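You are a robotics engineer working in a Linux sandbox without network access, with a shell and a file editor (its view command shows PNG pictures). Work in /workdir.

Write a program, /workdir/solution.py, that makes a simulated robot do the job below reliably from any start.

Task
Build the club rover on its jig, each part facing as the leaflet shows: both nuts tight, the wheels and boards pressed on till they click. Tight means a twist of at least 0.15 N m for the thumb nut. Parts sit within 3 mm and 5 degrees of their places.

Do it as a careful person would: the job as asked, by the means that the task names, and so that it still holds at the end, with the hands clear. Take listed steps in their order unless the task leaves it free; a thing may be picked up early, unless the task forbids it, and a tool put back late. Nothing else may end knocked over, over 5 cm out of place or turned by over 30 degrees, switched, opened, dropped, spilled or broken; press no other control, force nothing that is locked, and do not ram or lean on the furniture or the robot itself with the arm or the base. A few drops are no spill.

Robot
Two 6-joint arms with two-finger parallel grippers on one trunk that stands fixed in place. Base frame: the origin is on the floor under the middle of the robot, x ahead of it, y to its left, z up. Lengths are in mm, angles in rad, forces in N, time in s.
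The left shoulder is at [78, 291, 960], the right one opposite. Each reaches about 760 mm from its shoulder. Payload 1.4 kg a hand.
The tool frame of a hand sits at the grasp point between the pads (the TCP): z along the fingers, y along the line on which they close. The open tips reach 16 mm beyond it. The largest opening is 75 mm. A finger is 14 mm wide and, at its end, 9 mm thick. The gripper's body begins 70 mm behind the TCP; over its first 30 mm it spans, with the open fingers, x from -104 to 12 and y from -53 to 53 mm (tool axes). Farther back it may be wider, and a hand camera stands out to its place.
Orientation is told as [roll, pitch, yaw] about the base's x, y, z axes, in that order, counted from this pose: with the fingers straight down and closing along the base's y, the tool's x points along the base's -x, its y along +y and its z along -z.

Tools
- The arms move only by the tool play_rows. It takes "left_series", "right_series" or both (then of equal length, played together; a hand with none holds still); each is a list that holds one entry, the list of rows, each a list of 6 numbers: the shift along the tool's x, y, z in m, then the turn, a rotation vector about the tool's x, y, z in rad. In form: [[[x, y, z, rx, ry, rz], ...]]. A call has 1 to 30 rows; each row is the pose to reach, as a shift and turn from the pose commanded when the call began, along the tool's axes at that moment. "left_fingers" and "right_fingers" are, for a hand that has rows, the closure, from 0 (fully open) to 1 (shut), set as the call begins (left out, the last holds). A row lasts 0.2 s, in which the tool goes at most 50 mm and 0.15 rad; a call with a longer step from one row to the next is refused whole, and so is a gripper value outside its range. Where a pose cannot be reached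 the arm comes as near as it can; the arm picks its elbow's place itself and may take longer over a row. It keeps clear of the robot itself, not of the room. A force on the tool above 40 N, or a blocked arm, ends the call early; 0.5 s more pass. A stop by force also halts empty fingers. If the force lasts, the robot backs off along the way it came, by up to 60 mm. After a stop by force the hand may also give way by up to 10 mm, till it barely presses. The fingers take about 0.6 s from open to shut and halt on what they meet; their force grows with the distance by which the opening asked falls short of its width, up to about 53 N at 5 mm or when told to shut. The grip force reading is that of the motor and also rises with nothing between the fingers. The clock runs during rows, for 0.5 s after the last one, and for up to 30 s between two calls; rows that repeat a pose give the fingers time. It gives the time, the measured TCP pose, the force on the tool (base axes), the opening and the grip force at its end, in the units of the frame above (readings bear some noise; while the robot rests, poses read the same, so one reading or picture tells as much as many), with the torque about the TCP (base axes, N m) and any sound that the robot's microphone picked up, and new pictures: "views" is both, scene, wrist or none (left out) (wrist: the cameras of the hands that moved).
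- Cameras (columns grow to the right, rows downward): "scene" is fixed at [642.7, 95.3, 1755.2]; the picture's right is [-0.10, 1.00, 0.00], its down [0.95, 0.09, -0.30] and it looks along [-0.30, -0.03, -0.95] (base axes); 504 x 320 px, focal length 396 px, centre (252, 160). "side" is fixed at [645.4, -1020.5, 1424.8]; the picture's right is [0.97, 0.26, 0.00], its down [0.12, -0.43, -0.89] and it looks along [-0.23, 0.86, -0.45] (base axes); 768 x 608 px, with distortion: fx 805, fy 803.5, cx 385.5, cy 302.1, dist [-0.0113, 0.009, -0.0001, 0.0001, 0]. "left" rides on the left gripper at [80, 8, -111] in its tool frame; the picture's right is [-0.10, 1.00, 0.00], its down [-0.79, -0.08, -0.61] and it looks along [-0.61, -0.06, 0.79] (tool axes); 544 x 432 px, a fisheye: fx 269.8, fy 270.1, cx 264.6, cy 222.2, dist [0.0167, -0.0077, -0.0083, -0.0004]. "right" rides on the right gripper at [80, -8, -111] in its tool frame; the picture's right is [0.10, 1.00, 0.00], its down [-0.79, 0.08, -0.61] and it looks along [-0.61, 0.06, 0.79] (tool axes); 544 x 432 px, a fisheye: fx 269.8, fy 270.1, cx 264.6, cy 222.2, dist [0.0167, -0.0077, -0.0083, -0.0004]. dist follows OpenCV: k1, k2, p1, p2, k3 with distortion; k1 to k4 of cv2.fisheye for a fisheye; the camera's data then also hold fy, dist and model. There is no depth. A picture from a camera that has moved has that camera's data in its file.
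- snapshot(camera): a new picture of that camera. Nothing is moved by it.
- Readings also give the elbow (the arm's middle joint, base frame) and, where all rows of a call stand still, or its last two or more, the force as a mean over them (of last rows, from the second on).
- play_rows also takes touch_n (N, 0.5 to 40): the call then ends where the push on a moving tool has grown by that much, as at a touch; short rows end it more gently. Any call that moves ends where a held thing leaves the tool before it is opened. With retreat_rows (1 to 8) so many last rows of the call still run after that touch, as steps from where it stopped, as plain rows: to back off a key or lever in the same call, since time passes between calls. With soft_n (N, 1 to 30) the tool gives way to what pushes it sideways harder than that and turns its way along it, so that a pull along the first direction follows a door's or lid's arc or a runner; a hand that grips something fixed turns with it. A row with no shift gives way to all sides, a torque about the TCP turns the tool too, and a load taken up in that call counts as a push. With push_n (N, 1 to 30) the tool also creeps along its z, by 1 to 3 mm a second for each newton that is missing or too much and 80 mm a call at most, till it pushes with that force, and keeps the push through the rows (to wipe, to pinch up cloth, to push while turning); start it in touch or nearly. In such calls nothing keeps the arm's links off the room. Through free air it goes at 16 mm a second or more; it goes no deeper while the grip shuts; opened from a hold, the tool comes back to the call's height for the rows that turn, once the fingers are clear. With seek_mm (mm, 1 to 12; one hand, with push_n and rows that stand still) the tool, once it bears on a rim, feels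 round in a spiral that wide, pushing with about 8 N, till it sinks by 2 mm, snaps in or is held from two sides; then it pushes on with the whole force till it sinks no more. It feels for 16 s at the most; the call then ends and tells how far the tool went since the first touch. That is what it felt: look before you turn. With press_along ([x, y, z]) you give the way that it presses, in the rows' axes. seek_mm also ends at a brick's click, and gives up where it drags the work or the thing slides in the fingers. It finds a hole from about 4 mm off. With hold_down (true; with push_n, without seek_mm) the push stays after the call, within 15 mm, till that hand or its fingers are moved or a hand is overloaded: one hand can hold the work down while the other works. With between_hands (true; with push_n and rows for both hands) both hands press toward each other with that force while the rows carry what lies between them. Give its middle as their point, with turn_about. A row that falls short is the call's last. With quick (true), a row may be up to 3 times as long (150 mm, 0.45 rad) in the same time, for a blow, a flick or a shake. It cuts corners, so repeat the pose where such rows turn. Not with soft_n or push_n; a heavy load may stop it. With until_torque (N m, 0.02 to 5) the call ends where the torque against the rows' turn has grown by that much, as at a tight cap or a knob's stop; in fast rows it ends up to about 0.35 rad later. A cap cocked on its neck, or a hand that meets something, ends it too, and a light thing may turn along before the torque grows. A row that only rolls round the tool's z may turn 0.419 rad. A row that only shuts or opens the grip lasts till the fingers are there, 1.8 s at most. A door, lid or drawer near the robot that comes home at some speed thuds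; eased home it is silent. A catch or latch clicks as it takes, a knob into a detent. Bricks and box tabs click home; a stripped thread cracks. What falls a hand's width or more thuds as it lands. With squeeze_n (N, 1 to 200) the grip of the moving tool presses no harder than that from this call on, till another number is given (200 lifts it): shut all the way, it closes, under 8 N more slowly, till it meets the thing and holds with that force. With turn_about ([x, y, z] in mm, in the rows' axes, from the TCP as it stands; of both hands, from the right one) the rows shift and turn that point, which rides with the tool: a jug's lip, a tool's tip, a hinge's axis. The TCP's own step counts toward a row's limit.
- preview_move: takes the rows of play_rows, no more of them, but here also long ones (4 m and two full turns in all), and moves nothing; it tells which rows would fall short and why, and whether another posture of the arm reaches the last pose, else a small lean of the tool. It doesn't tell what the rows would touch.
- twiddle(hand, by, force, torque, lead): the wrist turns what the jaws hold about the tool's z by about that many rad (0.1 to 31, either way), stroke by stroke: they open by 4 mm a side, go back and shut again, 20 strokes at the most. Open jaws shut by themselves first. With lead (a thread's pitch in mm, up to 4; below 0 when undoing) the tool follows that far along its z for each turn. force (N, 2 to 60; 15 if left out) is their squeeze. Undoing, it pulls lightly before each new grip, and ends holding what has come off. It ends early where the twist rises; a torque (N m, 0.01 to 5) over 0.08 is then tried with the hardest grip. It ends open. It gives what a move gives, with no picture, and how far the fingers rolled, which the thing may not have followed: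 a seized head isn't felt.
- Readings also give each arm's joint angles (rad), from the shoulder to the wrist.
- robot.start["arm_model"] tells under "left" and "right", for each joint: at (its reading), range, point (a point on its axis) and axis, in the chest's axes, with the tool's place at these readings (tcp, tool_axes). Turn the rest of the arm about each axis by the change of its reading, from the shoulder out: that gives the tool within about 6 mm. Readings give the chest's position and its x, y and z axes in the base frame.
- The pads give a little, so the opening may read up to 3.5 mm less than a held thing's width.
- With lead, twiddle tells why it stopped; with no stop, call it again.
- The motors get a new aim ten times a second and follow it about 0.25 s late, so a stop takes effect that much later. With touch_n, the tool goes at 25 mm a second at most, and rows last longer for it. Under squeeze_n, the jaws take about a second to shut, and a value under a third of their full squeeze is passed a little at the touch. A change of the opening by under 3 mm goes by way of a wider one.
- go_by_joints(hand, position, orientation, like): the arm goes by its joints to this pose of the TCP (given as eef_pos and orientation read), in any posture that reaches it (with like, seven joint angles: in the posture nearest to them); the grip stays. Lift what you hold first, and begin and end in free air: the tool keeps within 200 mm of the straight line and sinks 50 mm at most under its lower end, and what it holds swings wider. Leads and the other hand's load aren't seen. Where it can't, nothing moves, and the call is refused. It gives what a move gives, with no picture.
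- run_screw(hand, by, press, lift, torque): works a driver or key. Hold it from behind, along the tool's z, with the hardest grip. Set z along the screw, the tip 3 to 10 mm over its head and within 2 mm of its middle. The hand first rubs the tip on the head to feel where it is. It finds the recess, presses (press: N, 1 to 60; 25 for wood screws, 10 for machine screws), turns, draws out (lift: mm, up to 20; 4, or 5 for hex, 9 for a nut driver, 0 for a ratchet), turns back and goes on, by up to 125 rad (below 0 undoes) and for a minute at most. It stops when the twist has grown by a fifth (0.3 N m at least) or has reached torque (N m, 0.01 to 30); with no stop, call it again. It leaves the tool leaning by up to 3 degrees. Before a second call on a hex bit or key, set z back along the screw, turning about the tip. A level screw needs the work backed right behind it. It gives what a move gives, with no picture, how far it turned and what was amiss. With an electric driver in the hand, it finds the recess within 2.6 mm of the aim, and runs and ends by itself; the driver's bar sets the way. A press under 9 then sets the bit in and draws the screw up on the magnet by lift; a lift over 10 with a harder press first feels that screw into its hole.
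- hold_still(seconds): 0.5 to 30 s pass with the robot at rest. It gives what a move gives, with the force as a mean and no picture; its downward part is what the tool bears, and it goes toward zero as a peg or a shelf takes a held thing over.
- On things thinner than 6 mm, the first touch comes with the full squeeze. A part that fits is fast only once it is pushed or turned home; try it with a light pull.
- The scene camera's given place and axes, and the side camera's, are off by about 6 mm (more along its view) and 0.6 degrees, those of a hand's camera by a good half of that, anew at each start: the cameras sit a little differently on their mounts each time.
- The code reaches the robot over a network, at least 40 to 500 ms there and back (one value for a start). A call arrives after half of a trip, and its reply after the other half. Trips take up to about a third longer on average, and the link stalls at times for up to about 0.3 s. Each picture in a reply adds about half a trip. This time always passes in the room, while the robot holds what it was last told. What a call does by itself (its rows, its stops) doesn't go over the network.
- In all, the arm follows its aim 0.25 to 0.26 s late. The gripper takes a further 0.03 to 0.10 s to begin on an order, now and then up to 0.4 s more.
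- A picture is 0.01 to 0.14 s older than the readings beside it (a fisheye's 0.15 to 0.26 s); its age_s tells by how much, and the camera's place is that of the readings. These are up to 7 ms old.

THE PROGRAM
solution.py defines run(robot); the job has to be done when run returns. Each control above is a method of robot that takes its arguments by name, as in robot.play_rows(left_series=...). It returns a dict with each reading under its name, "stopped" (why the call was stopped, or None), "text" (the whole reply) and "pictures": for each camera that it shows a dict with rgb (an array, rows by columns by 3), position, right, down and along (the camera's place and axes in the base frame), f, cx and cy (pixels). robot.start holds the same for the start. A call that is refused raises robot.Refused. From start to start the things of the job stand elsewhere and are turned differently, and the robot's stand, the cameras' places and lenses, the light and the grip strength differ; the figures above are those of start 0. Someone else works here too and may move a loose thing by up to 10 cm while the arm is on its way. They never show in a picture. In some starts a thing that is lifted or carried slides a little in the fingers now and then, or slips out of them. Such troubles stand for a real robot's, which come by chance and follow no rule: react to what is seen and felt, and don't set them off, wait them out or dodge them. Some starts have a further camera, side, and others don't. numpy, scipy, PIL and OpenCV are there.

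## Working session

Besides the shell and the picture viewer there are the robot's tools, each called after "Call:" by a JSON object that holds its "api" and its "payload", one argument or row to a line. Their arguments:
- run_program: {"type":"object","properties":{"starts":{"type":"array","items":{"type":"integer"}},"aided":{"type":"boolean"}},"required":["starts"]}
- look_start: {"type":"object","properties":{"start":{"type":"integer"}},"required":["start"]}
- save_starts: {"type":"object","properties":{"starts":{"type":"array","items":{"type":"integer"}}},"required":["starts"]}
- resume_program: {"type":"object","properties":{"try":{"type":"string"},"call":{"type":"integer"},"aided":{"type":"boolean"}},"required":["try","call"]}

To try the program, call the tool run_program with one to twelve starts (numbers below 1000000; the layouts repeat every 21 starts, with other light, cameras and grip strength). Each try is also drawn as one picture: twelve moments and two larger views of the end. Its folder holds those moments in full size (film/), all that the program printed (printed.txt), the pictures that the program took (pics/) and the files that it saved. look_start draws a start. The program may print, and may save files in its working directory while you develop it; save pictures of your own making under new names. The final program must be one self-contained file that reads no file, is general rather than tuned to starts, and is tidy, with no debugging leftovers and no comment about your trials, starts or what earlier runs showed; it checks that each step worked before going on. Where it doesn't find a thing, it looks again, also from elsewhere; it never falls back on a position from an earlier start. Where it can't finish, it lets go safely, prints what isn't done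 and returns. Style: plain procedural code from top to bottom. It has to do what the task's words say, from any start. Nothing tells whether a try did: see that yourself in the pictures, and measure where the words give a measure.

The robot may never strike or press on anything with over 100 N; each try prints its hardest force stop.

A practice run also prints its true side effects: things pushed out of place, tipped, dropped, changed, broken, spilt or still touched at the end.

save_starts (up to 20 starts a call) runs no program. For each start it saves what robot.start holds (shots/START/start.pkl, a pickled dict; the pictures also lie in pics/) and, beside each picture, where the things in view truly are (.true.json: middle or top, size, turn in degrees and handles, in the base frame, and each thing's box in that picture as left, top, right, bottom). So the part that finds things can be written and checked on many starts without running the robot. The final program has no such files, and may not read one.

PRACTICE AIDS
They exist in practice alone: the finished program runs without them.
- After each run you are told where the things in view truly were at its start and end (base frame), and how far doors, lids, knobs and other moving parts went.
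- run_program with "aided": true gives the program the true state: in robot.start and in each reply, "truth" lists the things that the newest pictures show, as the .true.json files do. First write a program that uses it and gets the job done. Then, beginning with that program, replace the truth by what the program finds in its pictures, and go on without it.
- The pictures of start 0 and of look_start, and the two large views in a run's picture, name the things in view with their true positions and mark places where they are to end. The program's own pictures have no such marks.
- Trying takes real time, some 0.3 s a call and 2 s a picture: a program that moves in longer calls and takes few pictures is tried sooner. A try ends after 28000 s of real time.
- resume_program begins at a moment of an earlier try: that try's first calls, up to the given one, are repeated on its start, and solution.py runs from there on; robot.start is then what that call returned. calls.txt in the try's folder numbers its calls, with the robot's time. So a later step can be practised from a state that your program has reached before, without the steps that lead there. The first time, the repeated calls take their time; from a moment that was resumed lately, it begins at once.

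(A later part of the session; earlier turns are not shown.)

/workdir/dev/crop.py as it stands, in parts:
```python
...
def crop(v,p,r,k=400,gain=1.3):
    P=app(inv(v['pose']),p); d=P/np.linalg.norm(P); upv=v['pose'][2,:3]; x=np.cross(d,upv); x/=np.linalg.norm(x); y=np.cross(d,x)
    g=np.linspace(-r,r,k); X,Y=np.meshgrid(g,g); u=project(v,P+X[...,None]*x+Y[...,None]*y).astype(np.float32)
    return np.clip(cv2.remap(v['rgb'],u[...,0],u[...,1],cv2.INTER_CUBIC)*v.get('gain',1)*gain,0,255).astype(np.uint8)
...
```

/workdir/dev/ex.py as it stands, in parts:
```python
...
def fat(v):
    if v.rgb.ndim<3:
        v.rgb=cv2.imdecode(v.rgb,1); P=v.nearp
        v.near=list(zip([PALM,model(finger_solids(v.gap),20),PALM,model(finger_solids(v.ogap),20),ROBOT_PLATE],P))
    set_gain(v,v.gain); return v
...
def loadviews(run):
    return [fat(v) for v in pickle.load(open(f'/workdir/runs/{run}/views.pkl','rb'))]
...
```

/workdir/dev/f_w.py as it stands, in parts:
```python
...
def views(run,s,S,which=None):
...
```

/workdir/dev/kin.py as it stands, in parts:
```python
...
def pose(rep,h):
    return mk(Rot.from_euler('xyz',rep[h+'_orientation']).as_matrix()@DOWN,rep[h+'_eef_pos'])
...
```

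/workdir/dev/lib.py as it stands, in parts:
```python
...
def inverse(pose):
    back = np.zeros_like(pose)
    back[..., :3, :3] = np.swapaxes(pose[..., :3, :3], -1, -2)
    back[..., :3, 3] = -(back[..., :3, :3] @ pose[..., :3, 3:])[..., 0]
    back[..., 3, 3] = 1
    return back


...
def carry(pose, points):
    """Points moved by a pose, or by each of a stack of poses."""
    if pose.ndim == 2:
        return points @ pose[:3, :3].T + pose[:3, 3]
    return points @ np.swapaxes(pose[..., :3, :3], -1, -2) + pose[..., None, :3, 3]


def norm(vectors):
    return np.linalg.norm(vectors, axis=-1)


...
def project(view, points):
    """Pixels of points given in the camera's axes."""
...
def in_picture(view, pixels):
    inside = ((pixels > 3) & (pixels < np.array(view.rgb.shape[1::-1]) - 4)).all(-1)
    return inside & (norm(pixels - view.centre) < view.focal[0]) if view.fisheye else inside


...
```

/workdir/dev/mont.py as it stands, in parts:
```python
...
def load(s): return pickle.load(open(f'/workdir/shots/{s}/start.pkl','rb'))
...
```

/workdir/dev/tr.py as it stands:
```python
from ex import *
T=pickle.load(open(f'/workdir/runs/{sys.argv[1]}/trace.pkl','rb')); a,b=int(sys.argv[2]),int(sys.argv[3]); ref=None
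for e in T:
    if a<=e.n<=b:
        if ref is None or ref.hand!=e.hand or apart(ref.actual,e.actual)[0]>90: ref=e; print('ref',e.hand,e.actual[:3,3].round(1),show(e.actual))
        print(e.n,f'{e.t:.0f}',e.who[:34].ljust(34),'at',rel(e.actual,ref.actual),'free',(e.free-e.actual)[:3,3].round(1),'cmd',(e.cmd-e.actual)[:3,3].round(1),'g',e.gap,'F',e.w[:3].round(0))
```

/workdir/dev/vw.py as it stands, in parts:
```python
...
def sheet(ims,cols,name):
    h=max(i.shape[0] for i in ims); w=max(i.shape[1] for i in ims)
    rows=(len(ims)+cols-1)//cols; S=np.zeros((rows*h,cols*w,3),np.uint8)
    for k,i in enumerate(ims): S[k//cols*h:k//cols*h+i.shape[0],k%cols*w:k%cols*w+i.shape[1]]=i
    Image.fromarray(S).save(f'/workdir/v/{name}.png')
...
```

```bash
cd /workdir/dev/src; cat i_search.py
```

```text
# ---------------------------------------------------------------- searching the bench

SIGHTS = unit(np.array([np.cos(np.arange(200) * 2.39996), np.sin(np.arange(200) * 2.39996), np.tan(np.arcsin(np.linspace(-0.995, 0.995, 200)))]).T)
TONE_CORNER, TONE_STEP, TONE_CELLS, STRAY_SHARE = np.array([-6, -6, 9.2]), 0.2, (72, 56, 29), 1e-5
GLOSS = {"green": 1, "maroon": 1, "teal": 1, "blue": 1, "cell": 0.6, "copper": 0.5, "red": 0.3, "yellow": 0.3, "orange": 0.2, "black": 0.15}
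UNKNOWN = model([box("paper", 470, (192, 560), (TABLE, TABLE + 0.1)), box("paper", (-700, -395), (70, 560), (TABLE, TABLE + 0.1)),
                 box("paper", (405, 700), (75, 560), (MAT, MAT + 0.1))], 50)


def view_of(job, target, earlier=()):
    """A close picture of a point, if possible from another side than the earlier ones. None if no hand can get one."""
    options = []
    for arm in job.arms.values():
        q, sights, fars = viewpoints(job, arm, target, (170, 200, 240, 290, 350, 430))
        cost = fars / 110 + 2 * np.maximum(sights[:, 2] + 0.65, 0) + 0.25 * norm(q - arm.q)
        for view in earlier:
            cost += 6 * np.maximum(sights @ unit(target - view.pose[:3, 3]) - 0.7, 0)
        options += [(cost[index], arm, q[index]) for index in np.argsort(cost)[:24:4]]
    for _, arm, q in sorted(options, key=lambda option: option[0]):
        view = look_from(job, arm, q)
        if view is not None:
            return view
    return None


def survey(job, points):
    """Pictures from the hands that show each of these points well, and twice if that can be done."""
    options = []
    for arm in job.arms.values():
        q = np.concatenate([viewpoints(job, arm, point, (250, 310, 390, 480))[0] for point in points[::len(points) // 14 + 1]])
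        options += [(arm, row) for row in q[::len(q) // 1500 + 1]]
    cameras = np.concatenate([true_tool(job, arm, np.reshape([q for a, q in options if a is arm], (-1, 6))) @ mount_pose(arm)
                              for arm in job.arms.values()])
    local = carry(inverse(cameras), points)
    across, down = np.arctan2(local[..., 0], local[..., 2]), np.arctan2(local[..., 1], np.hypot(local[..., 0], local[..., 2]))
    steep = np.minimum((cameras[:, None, 2, 3] - MAT) / norm(local) / 0.7, 1)
    worth = (np.hypot(across, down) < 0.82) * (down < -0.15) * (down > -0.62) * steep * np.minimum(330 / norm(local), 1) ** 2
    wanted, chosen, views = np.ones(len(points)), [], []
    while len(chosen) < 14 and (worth @ wanted).max() > 0.016 * len(points) + 0.5:
        best = (worth @ wanted).argmax()
        chosen.append(options[best])
        wanted *= 1 - 0.75 * worth[best]
        worth *= np.minimum(norm(cameras[:, :3, 3] - cameras[best, :3, 3]) / 120, 1)[:, None]
    while chosen:
        arm, q = chosen.pop(np.argmin([norm(q - arm.q) + 100 * (arm.hand == "right") for arm, q in chosen]))
        views.append(look_from(job, arm, q))
    return [view for view in views if view is not None and view.sure]


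def bench_points(middle=(0, 0), radius=1000):
    """Points just above the bench, where a loose part may lie."""
    points = np.mgrid[-420:421:30, -190:171:30, MAT + 10:MAT + 11].reshape(3, -1).T
    return points[norm(points[:, :2] - middle[:2]) < radius]


def tone_cells(tones):
    cells = np.clip((tones - TONE_CORNER) / TONE_STEP, 0, np.array(TONE_CELLS) - 1).astype(int)
    return np.ravel_multi_index(np.moveaxis(cells, -1, 0), TONE_CELLS)


@lru_cache(None)
def tone_shares():
    """How often each paint shows in each cell of tones under changing light, shade and gloss. The last row: anything at all."""
    random, count, shares = np.random.default_rng(0), 20000, []
    for name, (*colour, spread) in PAINTS.items():
        light = np.exp(random.normal(0, 0.13 * spread ** 2, count)) * np.minimum(random.uniform(0.3, 2.2, count), 1)
        gloss = GLOSS.get(name, 0.02) * 260 * random.random(count) ** 6
        cells = tone_cells(tone(np.minimum(np.outer(light, colour) + gloss[:, None], 255)))
        counts = np.bincount(cells, minlength=np.prod(TONE_CELLS)).reshape(TONE_CELLS) / count
        shares.append(sum(share * gaussian_filter(counts, width / TONE_STEP) for share, width in ((0.7, 0.2), (0.3, 0.5))).ravel())
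    return np.float32(shares + [np.mean(shares, 0) + 2 * STRAY_SHARE])


def backdrop(job, view, ways, others):
    """Along a 2-D array of rays: the cells of the picture's tones, how well known things explain them, and how far these are."""
    pixels = project(view, ways)
    cells = tone_cells(tone(sample(view.image, pixels)))
    depth, paint, thing, _ = cast([(UNKNOWN, EYE), (job.setting, EYE)] + others + view.near, view.pose, ways.reshape(-1, 3))
    depth, paint = np.where(thing == 0, 1e4, depth).reshape(cells.shape), np.where(thing == 0, -1, paint).reshape(cells.shape)
    explained = np.max([cv2.dilate(np.uint8(paint == index), np.ones((3, 3))) * tone_shares()[index, cells] for index in np.unique(paint)], 0)
    return cells, explained, np.where(in_picture(view, pixels), depth, 0)


def evidence(cells, explained, paint):
    """Log of the odds that pixels show a paint rather than what is known to be there."""
    return np.clip(np.log((tone_shares()[paint, cells] + STRAY_SHARE) / (explained + STRAY_SHARE)), -2, 3)


def cluttered(points):
    """Whether points lie among the tools and leads beside the mat."""
    return (np.abs(points[..., 0]) > 410) & (points[..., 1] > 55)


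def likely_spots(job, kind, views, others, count):
    """Points just above the bench where the pictures show most of a part's telling colours."""
    grid = np.moveaxis(np.mgrid[-480:481:4, -196:241:4], 0, -1)
    floor = height_map(job, job.parts)[0][grid[..., 1] - MAP_CORNER[1], grid[..., 0] - MAP_CORNER[0]]
    points = np.dstack([grid, np.minimum(floor, DECK) + 10])
    total, weights = 0, 0.3
    for view in views:
        local = carry(inverse(view.pose), points)
        cells, explained, depth = backdrop(job, view, unit(local), others)
        weight = (depth > norm(local) - 15) * np.minimum(300 / norm(local), 1.5) ** 3
        odds = np.max([evidence(cells, explained + 0.5 * tone_shares()[-1, cells], PAINT_INDEX[paint]) for paint in kind.telling], 0)
        total, weights = total + weight * np.maximum(odds, 0) ** 2, weights + weight
    heat, spots = cv2.GaussianBlur(total / weights, (0, 0), kind.radius / 10) * np.where(cluttered(grid), 0.05, 1), []
    job.heat = heat.copy()  #dbg
    while len(spots) < count and (not spots or heat.max() > 0.15 * spots[0][1]):
        spots.append((points[np.unravel_index(heat.argmax(), heat.shape)], heat.max()))
        heat[norm(grid - spots[-1][0][:2]) < 1.3 * kind.radius + 10] = 0
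    return [spot for spot, _ in spots]


def appearances(kind):
    """For each direction of sight: evenly spread points on the part as it looks from there, their paints, and its area."""
    if kind.looks is None:
        points, paints, areas = [], [], []
        grid = np.mgrid[-1.3:1.3:44j, -1.3:1.3:44j, 60:61].reshape(3, -1).T
        for sight in SIGHTS:
            axes = Rotation.align_vectors([sight], [UP])[0].as_matrix()
            eye = pose_of(axes, kind.middle - 60 * kind.radius * sight)
            depth, paint, thing, _ = cast([(kind.shape, EYE)], eye, unit(grid))
            seen = np.flatnonzero(thing == 0)
            chosen = seen[(np.arange(110) * 0.618034 % 1 * len(seen)).astype(int)]
            points.append(carry(eye, unit(grid)[chosen] * depth[chosen, None]))
            paints.append(paint[chosen])
            areas.append(len(seen) * (kind.radius * 2.6 / 43) ** 2)
        kind.looks = np.float32(points), np.array(paints), np.array(areas)
    return kind.looks


def patch_about(job, view, kind, spot, others):
    """The evidence for each of a part's paints round a spot, as a pinhole camera aimed there would see it: a pixel a mm."""
    toward = carry(inverse(view.pose), spot)
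    far, half = norm(toward), int(1.3 * kind.radius + 25)
    aim = pose_of(Rotation.align_vectors([toward], [UP])[0].as_matrix(), (0, 0, 0))
    ways = np.moveaxis(np.mgrid[-half:half + 1, -half:half + 1], 0, -1)
    ways = unit(np.dstack([ways, np.full(ways.shape[:2], far)]))
    cells, explained, depth = backdrop(job, view, carry(aim, ways), others)
    odds = np.zeros((len(PAINTS),) + depth.shape, np.float32)
    for paint in {solid.paint for solid in kind.shape.solids}:
        odds[paint] = evidence(cells, explained, paint)
    middle = depth[half - 12:half + 13, half - 12:half + 13]
    return Record(view=view, pose=view.pose @ aim, far=far, half=half, odds=odds, depth=depth * ways[..., 2],
                  worth=(middle > far - 30).mean() / far)


def colour_score(kind, patches, poses):
    """The evidence for a part at each of these poses, as an area."""
    points, paints, areas = appearances(kind)
    total = 0
    for patch in patches:
        local = np.float32(inverse(patch.pose) @ poses)
        look_ = (local[:, 2, :3] @ SIGHTS.T).argmax(1)
        seen = carry(local, points[look_])
        cells = np.clip(seen[..., :2] * (patch.far / seen[..., 2:]) + patch.half + 0.5, 0, 2 * patch.half).astype(np.int32)
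        odds = patch.odds[paints[look_], cells[..., 0], cells[..., 1]] * (seen[..., 2] < patch.depth[cells[..., 0], cells[..., 1]] + 3)
        total = total + odds.mean(1) * areas[look_] * patch.worth
    return total / sum(patch.worth for patch in patches)


def differences(kind, pose, poses):
    """How far a part's outline would have to move from one pose to each of the others."""
    middles = norm(carry(poses, kind.middle[None])[:, 0] - carry(pose, kind.middle))
    cosines = (np.einsum("tij,nij->tn", (pose @ kind.turns)[:, :3, :3], poses[:, :3, :3]).max(0) - 1) / 2
    return middles + kind.radius * np.arccos(np.clip(cosines, -1, 1))


def distinct_best(kind, poses, scores, count, spacing):
    chosen, scores = [], scores.copy()
    while len(chosen) < count and scores.max() > -np.inf:
        chosen.append(scores.argmax())
        scores[differences(kind, poses[chosen[-1]], poses) < spacing * kind.radius] = -np.inf
    return poses[chosen]


def search_pose(job, part, views, spot, others):
    """The pose near a spot in which a part explains the pictures best, with the fit's quality. None if the spot isn't seen."""
    kind, random = part.kind, np.random.default_rng(0)
    views = sorted(views, key=lambda view: norm(view.pose[:3, 3] - spot))
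    views = [view for view in views if in_picture(view, project(view, carry(inverse(view.pose), spot)))][:6]
    patches = sorted((patch_about(job, view, kind, spot, others) for view in views), key=lambda patch: -patch.worth)[:4]
    patches = [patch for patch in patches if patch.worth > 1e-3]
    if not patches:
        return None
    lying = np.array([turn(2, yaw) @ rest.pose for rest in kind.rests for yaw in np.radians(np.arange(0, 360, 15))])
    poses = np.tile(EYE, (5000, 1, 1))
    poses[:, :3, :3] = Rotation.random(len(poses), random_state=1).as_matrix()
    poses[:2500, :3, :3] = lying[np.arange(2500) % len(lying), :3, :3]
    poses[:, :3, 3] = spot + random.normal(0, 2 + kind.radius / 6, (len(poses), 3)) - poses[:, :3, :3] @ kind.middle
    poses[:, 2, 3] -= clearance(height_map(job, job.parts)[0], poses, kind.shape.corners[::2])
    poses = distinct_best(kind, poses, colour_score(kind, patches, poses), 32, 0.5)
    for size in np.geomspace(1, 0.15, 12):
        nudges = np.tile(EYE, (len(poses), int(900 / len(poses)), 1, 1))
        steps = random.normal(0, size, nudges[:, 1:].shape[:2] + (6,)) * (3, 3, 3, 0.16, 0.16, 0.16)
        nudges[:, 1:, :3, :3] = Rotation.from_rotvec(steps[..., 3:].reshape(-1, 3)).as_matrix().reshape(steps.shape[:2] + (3, 3))
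        nudges[:, 1:, :3, 3] = steps[..., :3]
        tried = poses[:, None] @ shift(kind.middle) @ nudges @ shift(-kind.middle)
        scores = colour_score(kind, patches, tried.reshape(-1, 4, 4)).reshape(tried.shape[:2])
        poses = distinct_best(kind, tried[np.arange(len(tried)), scores.argmax(1)], scores.max(1), max(4, int(0.8 * len(tried))), 0.4)
    scene, fits = [(job.setting, EYE)] + others, []
    for pose in poses:
        found = fit_edges(kind.shape, pose, [patch.view for patch in patches], scene, (3, 3, 3, 0.15, 0.15, 0.15), (4, 2), shift(kind.middle))
        found.colour = colour_score(kind, patches, found.pose[None])[0] / appearances(kind)[2].mean()
        found.quality, found.views = found.score * max(found.colour, 0), [patch.view for patch in patches]
        fits.append(found)
    job.fits = fits  #dbg
    best = max(fits, key=lambda found: found.quality)
    rivals = [found.quality for found in fits if differences(kind, best.pose, found.pose[None])[0] > 0.5 * kind.radius]
    best.lead = best.quality / max(rivals + [0.01])
    return best


def presence(job, part, pose, view):
    """How well one picture shows a part at a pose: the share of its outline that is found, and the evidence of its colours."""
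    kind, others = part.kind, known_parts(job, part)
    patch = patch_about(job, view, kind, carry(pose, kind.middle), others)
    patch.worth = 1
    edges = fit_edges(kind.shape, pose, [view], surroundings(job, part), (0.5, 0.5, 0.5, 0.01, 0.01, 0.01), (2,), shift(kind.middle))
    return np.array([edges.score, colour_score(kind, [patch], pose[None])[0] / appearances(kind)[2].mean()])


def convincing(found):
    return found is not None and (found.score > 0.35 and found.quality > 0.55 or found.score > 0.43 and found.colour > 0.3)


def look_closely(job, part, spot, views):
    """Takes close pictures of a spot from several sides, until they show the part there or show that it isn't."""
    close, found = [], None
    for count in range(4):
        close += [view for view in [view_of(job, spot, close)] if view is not None]
        if count:
            found = search_pose(job, part, close + views, spot, known_parts(job, part))
            print(" closely", part.name, spot.round(), found and np.round([found.score, found.colour, found.lead], 2))  #dbg
            if found is None or found.quality < 0.1 * count or (convincing(found) and found.lead > 1.15):
                break
            spot = carry(found.pose, part.kind.middle)
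    return found


def note_place(job, part, found):
    part.pose = refit_lying(job, part, found.pose, found.views, (3, 2)).pose
    part.views, part.spot = found.views, carry(part.pose, part.kind.middle)
    part.plain = found.lead > 1.3 and (part.kind in (WHEEL, CLAMP) or laid_flat(job, part, part.pose) is not None)


def find_part(job, part, views):
    """Looks for a part in these pictures, and has a closer look where they leave doubt. Tells whether it was found."""
    others, doubtful = known_parts(job, part), []
    for spot in likely_spots(job, part.kind, views, others, 3):
        found = search_pose(job, part, views, spot, others)
        convincing(found) or print(" find", part.name, spot.round(), found and np.round([found.score, found.colour, found.lead], 2))  #dbg
        if convincing(found):
            note_place(job, part, found)
            return True
        doubtful.append(spot)
    for spot in doubtful:
        found = look_closely(job, part, spot, views)
        if convincing(found):
            note_place(job, part, found)
            return True
    return False


def find_parts(job, views):
    """Finds the parts that have no pose. Of two alike, the one that lies farther left is to go on the left."""
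    for kind in (MOTOR, CLAMP, BATTERY, LINE_SENSOR, WHEEL, CONTROLLER, SONAR, NUT):
        missing = [part for part in job.parts if part.kind is kind and part.pose is None]
        if all([find_part(job, part, views) for part in missing]) and len(missing) == 2 and missing[0].spot[0] > missing[1].spot[0]:
            first, second = [{key: vars(part)[key] for key in ("pose", "views", "spot", "plain")} for part in missing]
            vars(missing[0]).update(second)
            vars(missing[1]).update(first)


def locate(job, part):
    """Makes sure of how a loose part lies. If it isn't where it was, it is sought round about, then on the whole bench."""
    if part.pose is not None and part.plain:
        return
    for radius in (0, 140, 1000, 1000)[0 if part.spot is not None else 2:]:
        if radius:
            part.pose = None
            views = survey(job, bench_points(UP if part.spot is None else part.spot, radius))
            if not find_part(job, part, views):
                continue
        found = look_closely(job, part, part.spot, part.views)
        if convincing(found):
            return note_place(job, part, found)
    part.pose = None
    raise Trouble(f"the {part.name} is nowhere to be seen")


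def lose_sight_of(part):
    """What was known about a part's pose no longer holds."""
    part.views, part.plain = [], False
    if part.pose is not None:
        part.spot = carry(part.pose, part.kind.middle)
```

```bash
cd /workdir/runs; ls | tail -50 | tr '\n' ' '; for r in 02[6-9]_* 03[0-6]_*; do awk -v r=$r '/^## /{name=$2" "$3" "$4} /^  hover \[/{ if (name !~ /battery|motor|sonar/) {n=gsub(/\[/,"["); print r, name, n-1, $NF}}' $r/printed.txt; done 2>/dev/null | head -70; python3 ../dev/tr.py 036_start12 710 717 2>&1 | tail -9
```

```text
017_start11 017_start19 018_start11 018_start19 019_start11 019_start8 020_start19 021_start11 021_start19 022_start11 022_start19 023_start11 023_start19 024_start11 025_start11 026_start11 027_start11 028_start11 029_start11 030_start10 030_start4 031_start4 032_start105 032_start106 032_start107 032_start108 032_start110 032_start111 032_start112 032_start113 032_start114 032_start117 032_start118 032_start119 033_start108 033_start113 033_start2 034_start10 034_start11 034_start15 034_start16 034_start17 034_start18 034_start19 034_start20 034_start4 035_start12 035_start2 036_start12 036_start20 027_start11 clamp left 22 10 True
027_start11 left thumb nut 1 True
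027_start11 right thumb nut 12 False
027_start11 right thumb nut 1 True
030_start10 clamp right 22 1 True
030_start10 right thumb nut 7 True
030_start10 left wheel left 1 True
030_start4 clamp left 22 1 True
030_start4 left thumb nut 5 True
030_start4 right thumb nut 1 True
030_start4 left wheel left 1 True
031_start4 left wheel left 1 True
035_start12 controller right 52.0 2 True
035_start12 controller right 52.0 13 False
035_start12 line sensor right 1 True
035_start12 line sensor right 1 True
035_start12 line sensor right 3 True
035_start12 line sensor right 2 True
035_start12 line sensor right 5 True
035_start2 controller right 43.9 2 True
035_start2 line sensor right 4 True
036_start12 controller right 52.0 2 True
036_start12 over to 13.4 13 False
036_start12 over to 13.4 13 False
036_start12 over to 13.4 13 False
036_start12 over to 13.4 13 False
036_start12 over to 13.4 13 False
036_start12 over to 13.4 13 False
036_start12 over to 13.4 13 False
036_start12 over to 13.4 13 False
036_start12 over to 13.4 13 False
036_start12 over to 13.4 13 False
036_start12 over to 13.4 13 False
036_start12 over to 13.4 13 False
036_start12 over to 13.4 13 False
036_start12 over to 13.4 13 False
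036_start12 over to 13.4 13 False
036_start12 over to 13.4 13 False
036_start12 over to 13.4 13 False
036_start12 over to 13.4 13 False
036_start12 over to 13.4 13 False
036_start12 over to 13.4 13 False
036_start12 over to 13.4 13 True
036_start20 over to 13.4 13 False
036_start20 over to 13.4 1 True
ref right [ 19.  -63.  818.7] cY t18@-178
710 1385 press<feel_in<put_in               at [0. 0. 0. 0. 0. 0.] free [ 1.8  2.2 -6.2] cmd [ 2.   1.8 -8.6] g 11.8 F [ 1. -4.  2.]
711 1386 press<feel_in<put_in               at [-3.2 -0.8 -0.7  0.1  0.  -0.2] free [-1.7 -2.9 -5.4] cmd [-1.5 -3.3 -7.8] g 11.8 F [ 5. -6.  3.]
712 1388 press<push_home<put_in             at [-1.1 -0.3 -1.5  0.5  0.3 -0.2] free [  3.4  -5.3 -10.6] cmd [  3.6  -5.7 -12.9] g 11.8 F [-1.  4.  6.]
713 1389 press<push_home<put_in             at [-1.6 -1.1 -2.1  0.6  0.3  0. ] free [  8.7  -7.6 -16.1] cmd [  8.9  -8.  -18.4] g 11.8 F [1. 1. 5.]
714 1391 press<push_home<put_in             at [-1.1 -2.2 -3.2  0.7  0.   0. ] free [ 12.7 -11.9 -22.9] cmd [ 12.9 -12.4 -25.2] g 11.8 F [ 2. -7.  6.]
715 1392 press<push_home<put_in             at [-0.7 -1.8 -4.4  0.8  0.   0. ] free [ 18.6 -19.3 -31.1] cmd [ 18.9 -19.8 -33.4] g 11.8 F [-0. -1.  8.]
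716 1394 press<push_home<put_in             at [-0.6 -2.  -7.4  0.8 -0.2  0. ] free [ 26.1 -26.7 -39.1] cmd [ 26.4 -27.2 -41.3] g 11.8 F [-0.  6. 10.]
717 1395 relax<put_in<move_part             at [-2.3 -1.2 -4.9  1.   0.6 -0. ] free [ 1.7 -0.8 -2.4] cmd [ 1.9 -1.1 -4.8] g 11.8 F [ 2. -4.  2.]
```

```bash
cd /workdir/runs; for r in 030_start10 030_start4 031_start4 035_start12 035_start2 036_start12; do echo == $r; awk '/^## /{name=$2" "$3" "$4} /snap|click|pop/{ if (name !~ /battery|motor|13.4/) print name, "|", substr($0,1,330)}' $r/printed.txt | head -8; done
```

```text
== 030_start10
== 030_start4
== 031_start4
left wheel left |  >> 311 ['heard: snap']   push 2 [ 3.5  1.3  0.2  0.  -0.3 -0.3] [-3.7  5.9  1.2] ['snap']
left wheel left |  END 0.72 [ 1.3  1.4 -0.9  0.4 -3.8  0.3] chassis [ 0.4 -0.3  0.2  0.  -0.  -0.3] ['snap']
== 035_start12
controller right 52.0 |   hover [-0.6  0.3  6.2  0.1  0.   0.1] >> 56 ['heard: snap']   [ 0.5 -0.1 -1.2]  True
controller right 52.0 |  END 0.15 [4.9 2.9 5.4] chassis [-0.1  0.   0. ] ['snap']
controller right 52.0 |  >> 172 ['heard: pop']  closely controller [120. -36. 760.] [ 0.05 -0.53  0.  ]
== 035_start2
controller right 43.9 |   hover [ 0.3 -0.1  5.4 -0.1 -0.1 -0.2] >> 45 ['heard: snap']   [ 0.6 -0.7  0.1]  True
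controller right 43.9 |  END 0.62 [0.2 0.2 0.7] chassis [-0.1 -0.4  0. ] ['snap']
line sensor right |  >> 67 ['heard: snap']   push 2 [-0.2  0.6 -2.3 -0.2  0.1 -0.2] [ 0.9 -1.3  3.4] ['snap']
line sensor right |  END 0.57 [0.7 0.4 1.1] chassis [ 0.2 -0.4 -0. ] ['snap']
== 036_start12
controller right 52.0 |  >> 57 ['heard: snap']   push 2 [-0.1 -0.2 -1.4  0.  -0.5  0.2] [0.7 0.3 1.6] ['snap']
controller right 52.0 |  END 0.56 [0.4 0.2 0.9] chassis [ 0.1  0.  -0. ] ['snap']
```

```bash
cd /workdir/dev; export OMP_NUM_THREADS=1; cat t14.py t18.py | head -50; python3 - <<'E'
from ex import *
ims=[]
for run in ('036_start20','036_start12'):
    V=loadviews(run)
    for v in V:
        T=dict(v.parts).get('sonar')
        if T is None: continue
        c=carry(T,np.array([0,-2,-8.])); d=c-v.pose[:3,3]; far=norm(d); loc=T[:3,:3].T@d/far
        u=project(v,carry(inverse(v.pose),c))
        if far<215 and in_picture(v,u): ims.append((run,v.call,v.hand,round(far),loc.round(1),c.round()))
for i in ims: print(i)
E
```

```text
from ex import *
run=sys.argv[1]; a,b=int(sys.argv[2]),int(sys.argv[3]); k=int(sys.argv[4]); r=float(sys.argv[5]); P=new_parts(); ims=[]
at=eval(sys.argv[6]) if len(sys.argv)>6 else None
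for v in pickle.load(open(f'/workdir/runs/{run}/views.pkl','rb')):
    if a<=v.call<=b:
        fat(v); T=v.parts[k][1]
        c=at if at is not None else carry(T,P[k].kind.middle)
        sc=[(P[k].kind.shape,T)] if T is not None else []
        ims.append(lab(crop(v,c,r,380,sc+[(CHASSIS,v.chassis)]),f'{v.call} {v.hand} {v.score:.2f}'))
sheet(ims[:12],4 if len(ims)>6 else 3,'a')
from ex import *
run=sys.argv[1]; V=pickle.load(open(f'/workdir/runs/{run}/views.pkl','rb')); ims=[]
L=[(i,v) for i,v in enumerate(V) if v.parts[10][1] is not None and norm(v.parts[10][1][:3,3]-(0,-59,803))<12]
print([(v.call,v.hand[0]) for i,v in L])
for i,v in L:
    if v.call in eval(sys.argv[2]):
        fat(v); T=V[min(i+1,len(V)-1)].parts[10][1]; T=T if norm(T[:3,3]-v.parts[10][1][:3,3])<5 else v.parts[10][1]
        ims.append(lab(crop(v,(0,-59,795),34,375,[(SONAR.shape,T),(CHASSIS,v.chassis)]),f'{v.call} {v.hand} {v.score:.2f} {norm(v.pose[:3,3]-T[:3,3]):.0f}'))
sheet(ims[:12],4,'a')
('036_start20', 86, 'right', 193, array([-1. , -0.2, -0. ]), array([  -8., -121.,  760.]))
('036_start20', 96, 'right', 161, array([-1. , -0.1,  0. ]), array([   6., -104.,  835.]))
('036_start20', 99, 'left', 188, array([ 1. , -0. , -0.1]), array([   6., -101.,  837.]))
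('036_start20', 101, 'left', 176, array([ 1. , -0. , -0.1]), array([   7., -104.,  835.]))
('036_start20', 110, 'left', 157, array([ 1., -0., -0.]), array([   6., -104.,  836.]))
('036_start20', 112, 'left', 157, array([ 1., -0., -0.]), array([ -0., -61., 806.]))
('036_start20', 114, 'right', 187, array([-0.3,  0. , -1. ]), array([ -1., -61., 801.]))
('036_start20', 131, 'left', 155, array([1., 0., 0.]), array([ -0., -60., 798.]))
('036_start20', 132, 'right', 189, array([-0.3,  0. , -0.9]), array([ -0., -61., 798.]))
('036_start20', 150, 'right', 176, array([-0.,  0., -1.]), array([  1., -62., 790.]))
('036_start20', 153, 'right', 177, array([ 0.7,  0.1, -0.7]), array([  1., -62., 790.]))
('036_start20', 156, 'left', 178, array([-0. , -0.4, -0.9]), array([ -0., -61., 792.]))
('036_start20', 170, 'left', 168, array([-0. , -0.4, -0.9]), array([ -0., -61., 789.]))
('036_start12', 65, 'right', 164, array([ 0.3, -1. , -0.1]), array([ 137., -126.,  760.]))
('036_start12', 73, 'right', 134, array([ 0.4, -0.9, -0.1]), array([-58., -77., 839.]))
('036_start12', 76, 'left', 197, array([ 0.9,  0. , -0.3]), array([-59., -76., 838.]))
('036_start12', 78, 'left', 188, array([ 1. , -0. , -0.3]), array([-56., -73., 837.]))
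('036_start12', 86, 'left', 168, array([ 1. , -0. , -0.2]), array([-54., -72., 836.]))
('036_start12', 88, 'left', 168, array([ 1. , -0. , -0.2]), array([  2., -60., 806.]))
('036_start12', 108, 'left', 163, array([ 1. , -0. , -0.2]), array([  1., -62., 799.]))
('036_start12', 127, 'left', 161, array([ 1. , -0. , -0.2]), array([  1., -62., 799.]))
('036_start12', 146, 'left', 161, array([ 1. , -0. , -0.2]), array([  0., -62., 799.]))
('036_start12', 167, 'left', 161, array([ 1. , -0. , -0.2]), array([  0., -61., 801.]))
('036_start12', 196, 'right', 175, array([-0.3,  0.2, -0.9]), array([-15., -64., 824.]))
('036_start12', 198, 'right', 173, array([ 0.2,  0.7, -0.7]), array([-15., -64., 824.]))
('036_start12', 210, 'right', 175, array([-0. ,  0.9, -0.4]), array([ -62., -125.,  755.]))
('036_start12', 212, 'right', 170, array([-0.7,  0.7, -0. ]), array([ -62., -125.,  755.]))
('036_start12', 214, 'right', 192, array([-1. ,  0.2, -0.1]), array([ -62., -125.,  755.]))
('036_start12', 222, 'right', 160, array([-1. ,  0.2, -0.1]), array([-96., -88., 847.]))
('036_start12', 225, 'left', 197, array([ 1. , -0. , -0.2]), array([-92., -91., 847.]))
('036_start12', 227, 'left', 186, array([ 1. , -0. , -0.2]), array([-93., -90., 846.]))
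('036_start12', 236, 'left', 166, array([ 1. , -0. , -0.1]), array([-93., -91., 845.]))
('036_start12', 238, 'left', 166, array([ 1. , -0. , -0.1]), array([ -1., -61., 804.]))
('036_start12', 240, 'right', 186, array([-0.3,  0.2, -0.9]), array([ -3., -61., 803.]))
('036_start12', 260, 'left', 163, array([ 1. , -0. , -0.1]), array([ -0., -63., 797.]))
('036_start12', 261, 'right', 190, array([-0.3,  0.2, -0.9]), array([  0., -63., 797.]))
('036_start12', 279, 'left', 163, array([ 1. , -0. , -0.1]), array([  0., -64., 798.]))
('036_start12', 280, 'right', 187, array([-0.3,  0.2, -0.9]), array([  1., -64., 798.]))
('036_start12', 300, 'left', 163, array([ 1. , -0. , -0.1]), array([  1., -62., 797.]))
('036_start12', 301, 'right', 188, array([-0.3,  0.2, -0.9]), array([  1., -62., 797.]))
('036_start12', 320, 'left', 163, array([ 1. , -0. , -0.1]), array([  1., -63., 797.]))
('036_start12', 321, 'right', 188, array([-0.3,  0.2, -0.9]), array([  1., -62., 797.]))
('036_start12', 345, 'right', 168, array([-0.3,  0.2, -0.9]), array([-16., -62., 824.]))
('036_start12', 348, 'left', 169, array([ 0.7,  0.3, -0.7]), array([-16., -62., 824.]))
('036_start12', 361, 'left', 172, array([-0. ,  0.6,  0.8]), array([ -76., -117.,  755.]))
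('036_start12', 363, 'left', 167, array([-0.5,  0.8,  0.2]), array([ -76., -117.,  755.]))
('036_start12', 366, 'right', 185, array([-0.,  1.,  0.]), array([ -76., -117.,  755.]))
('036_start12', 373, 'right', 152, array([0., 1., 0.]), array([ -28., -131.,  830.]))
('036_start12', 376, 'left', 197, array([ 1. , -0. , -0.1]), array([ -31., -132.,  832.]))
('036_start12', 378, 'left', 186, array([ 1. , -0. , -0.1]), array([ -29., -132.,  831.]))
('036_start12', 387, 'left', 164, array([ 1., -0., -0.]), array([ -28., -132.,  831.]))
('036_start12', 389, 'left', 167, array([ 1., -0., -0.]), array([ -0., -61., 803.]))
('036_start12', 391, 'right', 186, array([-0.2,  0. , -1. ]), array([ -3., -60., 803.]))
('036_start12', 410, 'left', 162, array([ 1., -0., -0.]), array([  2., -61., 797.]))
('036_start12', 411, 'right', 190, array([-0.2,  0. , -1. ]), array([  2., -61., 797.]))
('036_start12', 431, 'left', 161, array([ 1., -0., -0.]), array([  0., -62., 797.]))
('036_start12', 432, 'right', 189, array([-0.2,  0. , -1. ]), array([  0., -63., 797.]))
('036_start12', 449, 'left', 161, array([ 1., -0., -0.]), array([ -0., -63., 796.]))
('036_start12', 450, 'right', 190, array([-0.2,  0. , -1. ]), array([  0., -64., 797.]))
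('036_start12', 470, 'left', 161, array([ 1., -0., -0.]), array([  1., -62., 798.]))
('036_start12', 471, 'right', 188, array([-0.2,  0. , -1. ]), array([  1., -62., 798.]))
('036_start12', 498, 'right', 169, array([-0.2,  0. , -1. ]), array([-19., -63., 818.]))
('036_start12', 501, 'right', 178, array([ 0.5,  0.5, -0.7]), array([-19., -63., 818.]))
('036_start12', 513, 'right', 174, array([0.3, 0.8, 0.5]), array([ -16., -130.,  755.]))
('036_start12', 515, 'right', 168, array([-0.4,  0.8,  0.3]), array([ -16., -130.,  755.]))
('036_start12', 518, 'left', 180, array([ 0.7,  0.7, -0.1]), array([ -16., -130.,  755.]))
('036_start12', 527, 'left', 144, array([ 0.8,  0.7, -0.1]), array([ -66., -150.,  853.]))
('036_start12', 530, 'right', 177, array([-0.4, -0.1, -0.9]), array([ -67., -150.,  851.]))
('036_start12', 532, 'right', 166, array([-0.4, -0.1, -0.9]), array([ -68., -150.,  852.]))
('036_start12', 542, 'right', 146, array([-0.4, -0. , -0.9]), array([ -70., -150.,  851.]))
('036_start12', 544, 'right', 146, array([-0.4, -0. , -0.9]), array([ -1., -59., 806.]))
('036_start12', 566, 'right', 143, array([-0.4, -0. , -0.9]), array([ -1., -58., 801.]))
('036_start12', 586, 'right', 143, array([-0.4, -0.1, -0.9]), array([ -1., -59., 804.]))
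('036_start12', 606, 'right', 143, array([-0.4, -0.1, -0.9]), array([ -1., -60., 798.]))
('036_start12', 625, 'right', 143, array([-0.4, -0.1, -0.9]), array([  0., -60., 796.]))
('036_start12', 653, 'right', 171, array([-0.7, -0.2, -0.7]), array([ -2., -59., 848.]))
('036_start12', 656, 'right', 169, array([-0. ,  0.2, -1. ]), array([ -2., -59., 848.]))
('036_start12', 668, 'right', 173, array([0. , 0.8, 0.6]), array([  -1., -140.,  755.]))
('036_start12', 670, 'right', 174, array([ 0.5,  0.9, -0. ]), array([  -1., -140.,  755.]))
('036_start12', 673, 'left', 199, array([ 0.9,  0.3, -0.1]), array([  -1., -140.,  755.]))
('036_start12', 680, 'left', 167, array([ 1. ,  0.2, -0.1]), array([ -53., -157.,  893.]))
('036_start12', 683, 'right', 186, array([ 0. ,  0.1, -1. ]), array([ -54., -159.,  891.]))
('036_start12', 685, 'right', 175, array([ 0. ,  0.1, -1. ]), array([ -54., -158.,  892.]))
('036_start12', 693, 'right', 156, array([ 0.1,  0.1, -1. ]), array([ -55., -158.,  893.]))
('036_start12', 695, 'right', 158, array([ 0.1,  0.1, -1. ]), array([ -1., -61., 806.]))
('036_start12', 721, 'right', 183, array([ 0.1,  0.1, -1. ]), array([  0., -61., 789.]))
```

```bash
cd /workdir/dev; export OMP_NUM_THREADS=1; python3 - <<'E'
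from ex import *
ims=[]
for run,calls in (('036_start20',(86,96,99,110,112,153)),('036_start12',(65,73,210,212,214,222,361,363,366,373,513,527,668,670))):
    V=loadviews(run)
    for i,v in enumerate(V):
        if v.call in calls:
            T=dict(V[min(i+1,len(V)-1)].parts).get('sonar'); T0=dict(v.parts)['sonar']
            if T is None or T0 is not None and norm(T[:3,3]-T0[:3,3])>6: T=T0
            c=carry(T,np.array([0,-3,-5.]))
            ims.append(lab(crop(v,c,28,300,[],gain=1.6),f'{v.call}'))
sheet(ims[:20],5,'a')
E
```

```text
(no output)
```

View /workdir/v/a.png

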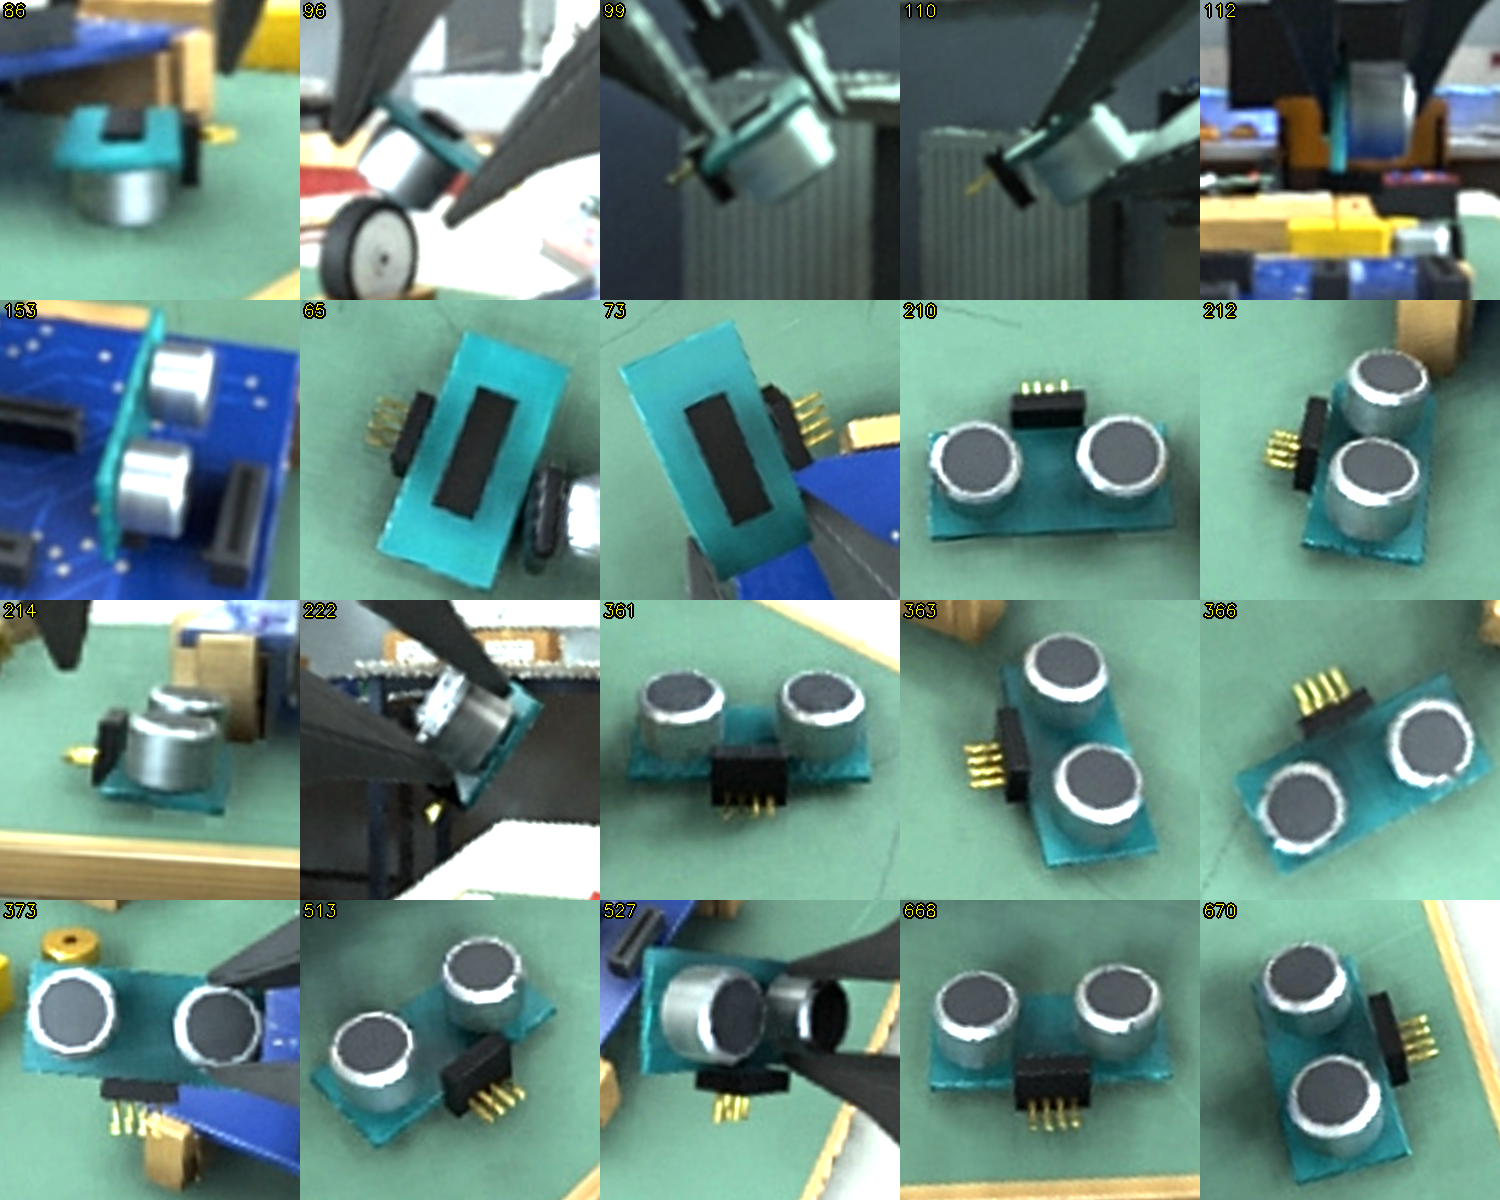

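```bash
cd /workdir/dev; export OMP_NUM_THREADS=1; ls /workdir/v | head -40; python3 - <<'E'
from ex import *
c=[]
for run in ('036_start20','036_start12','035_start2'):
    for v in pickle.load(open(f'/workdir/runs/{run}/views.pkl','rb')):
        p=np.array([0,250,860.]); u=project(v,carry(inverse(v.pose),p)); far=norm(v.pose[:3,3]-p)
        if in_picture(v,u) and norm(u-(264,222))<170: c.append((far,run,v))
c.sort(key=lambda x:x[0]); ims=[lab(crop(fat(v),(0,250,860),230,740,[],gain=0.8),f'{r} {v.call} {f:.0f}') for f,r,v in c[:2]]
sheet(ims,2,'a')
E
```

```text
a.png
b.png
m0.png
m1.png
side0.png
```

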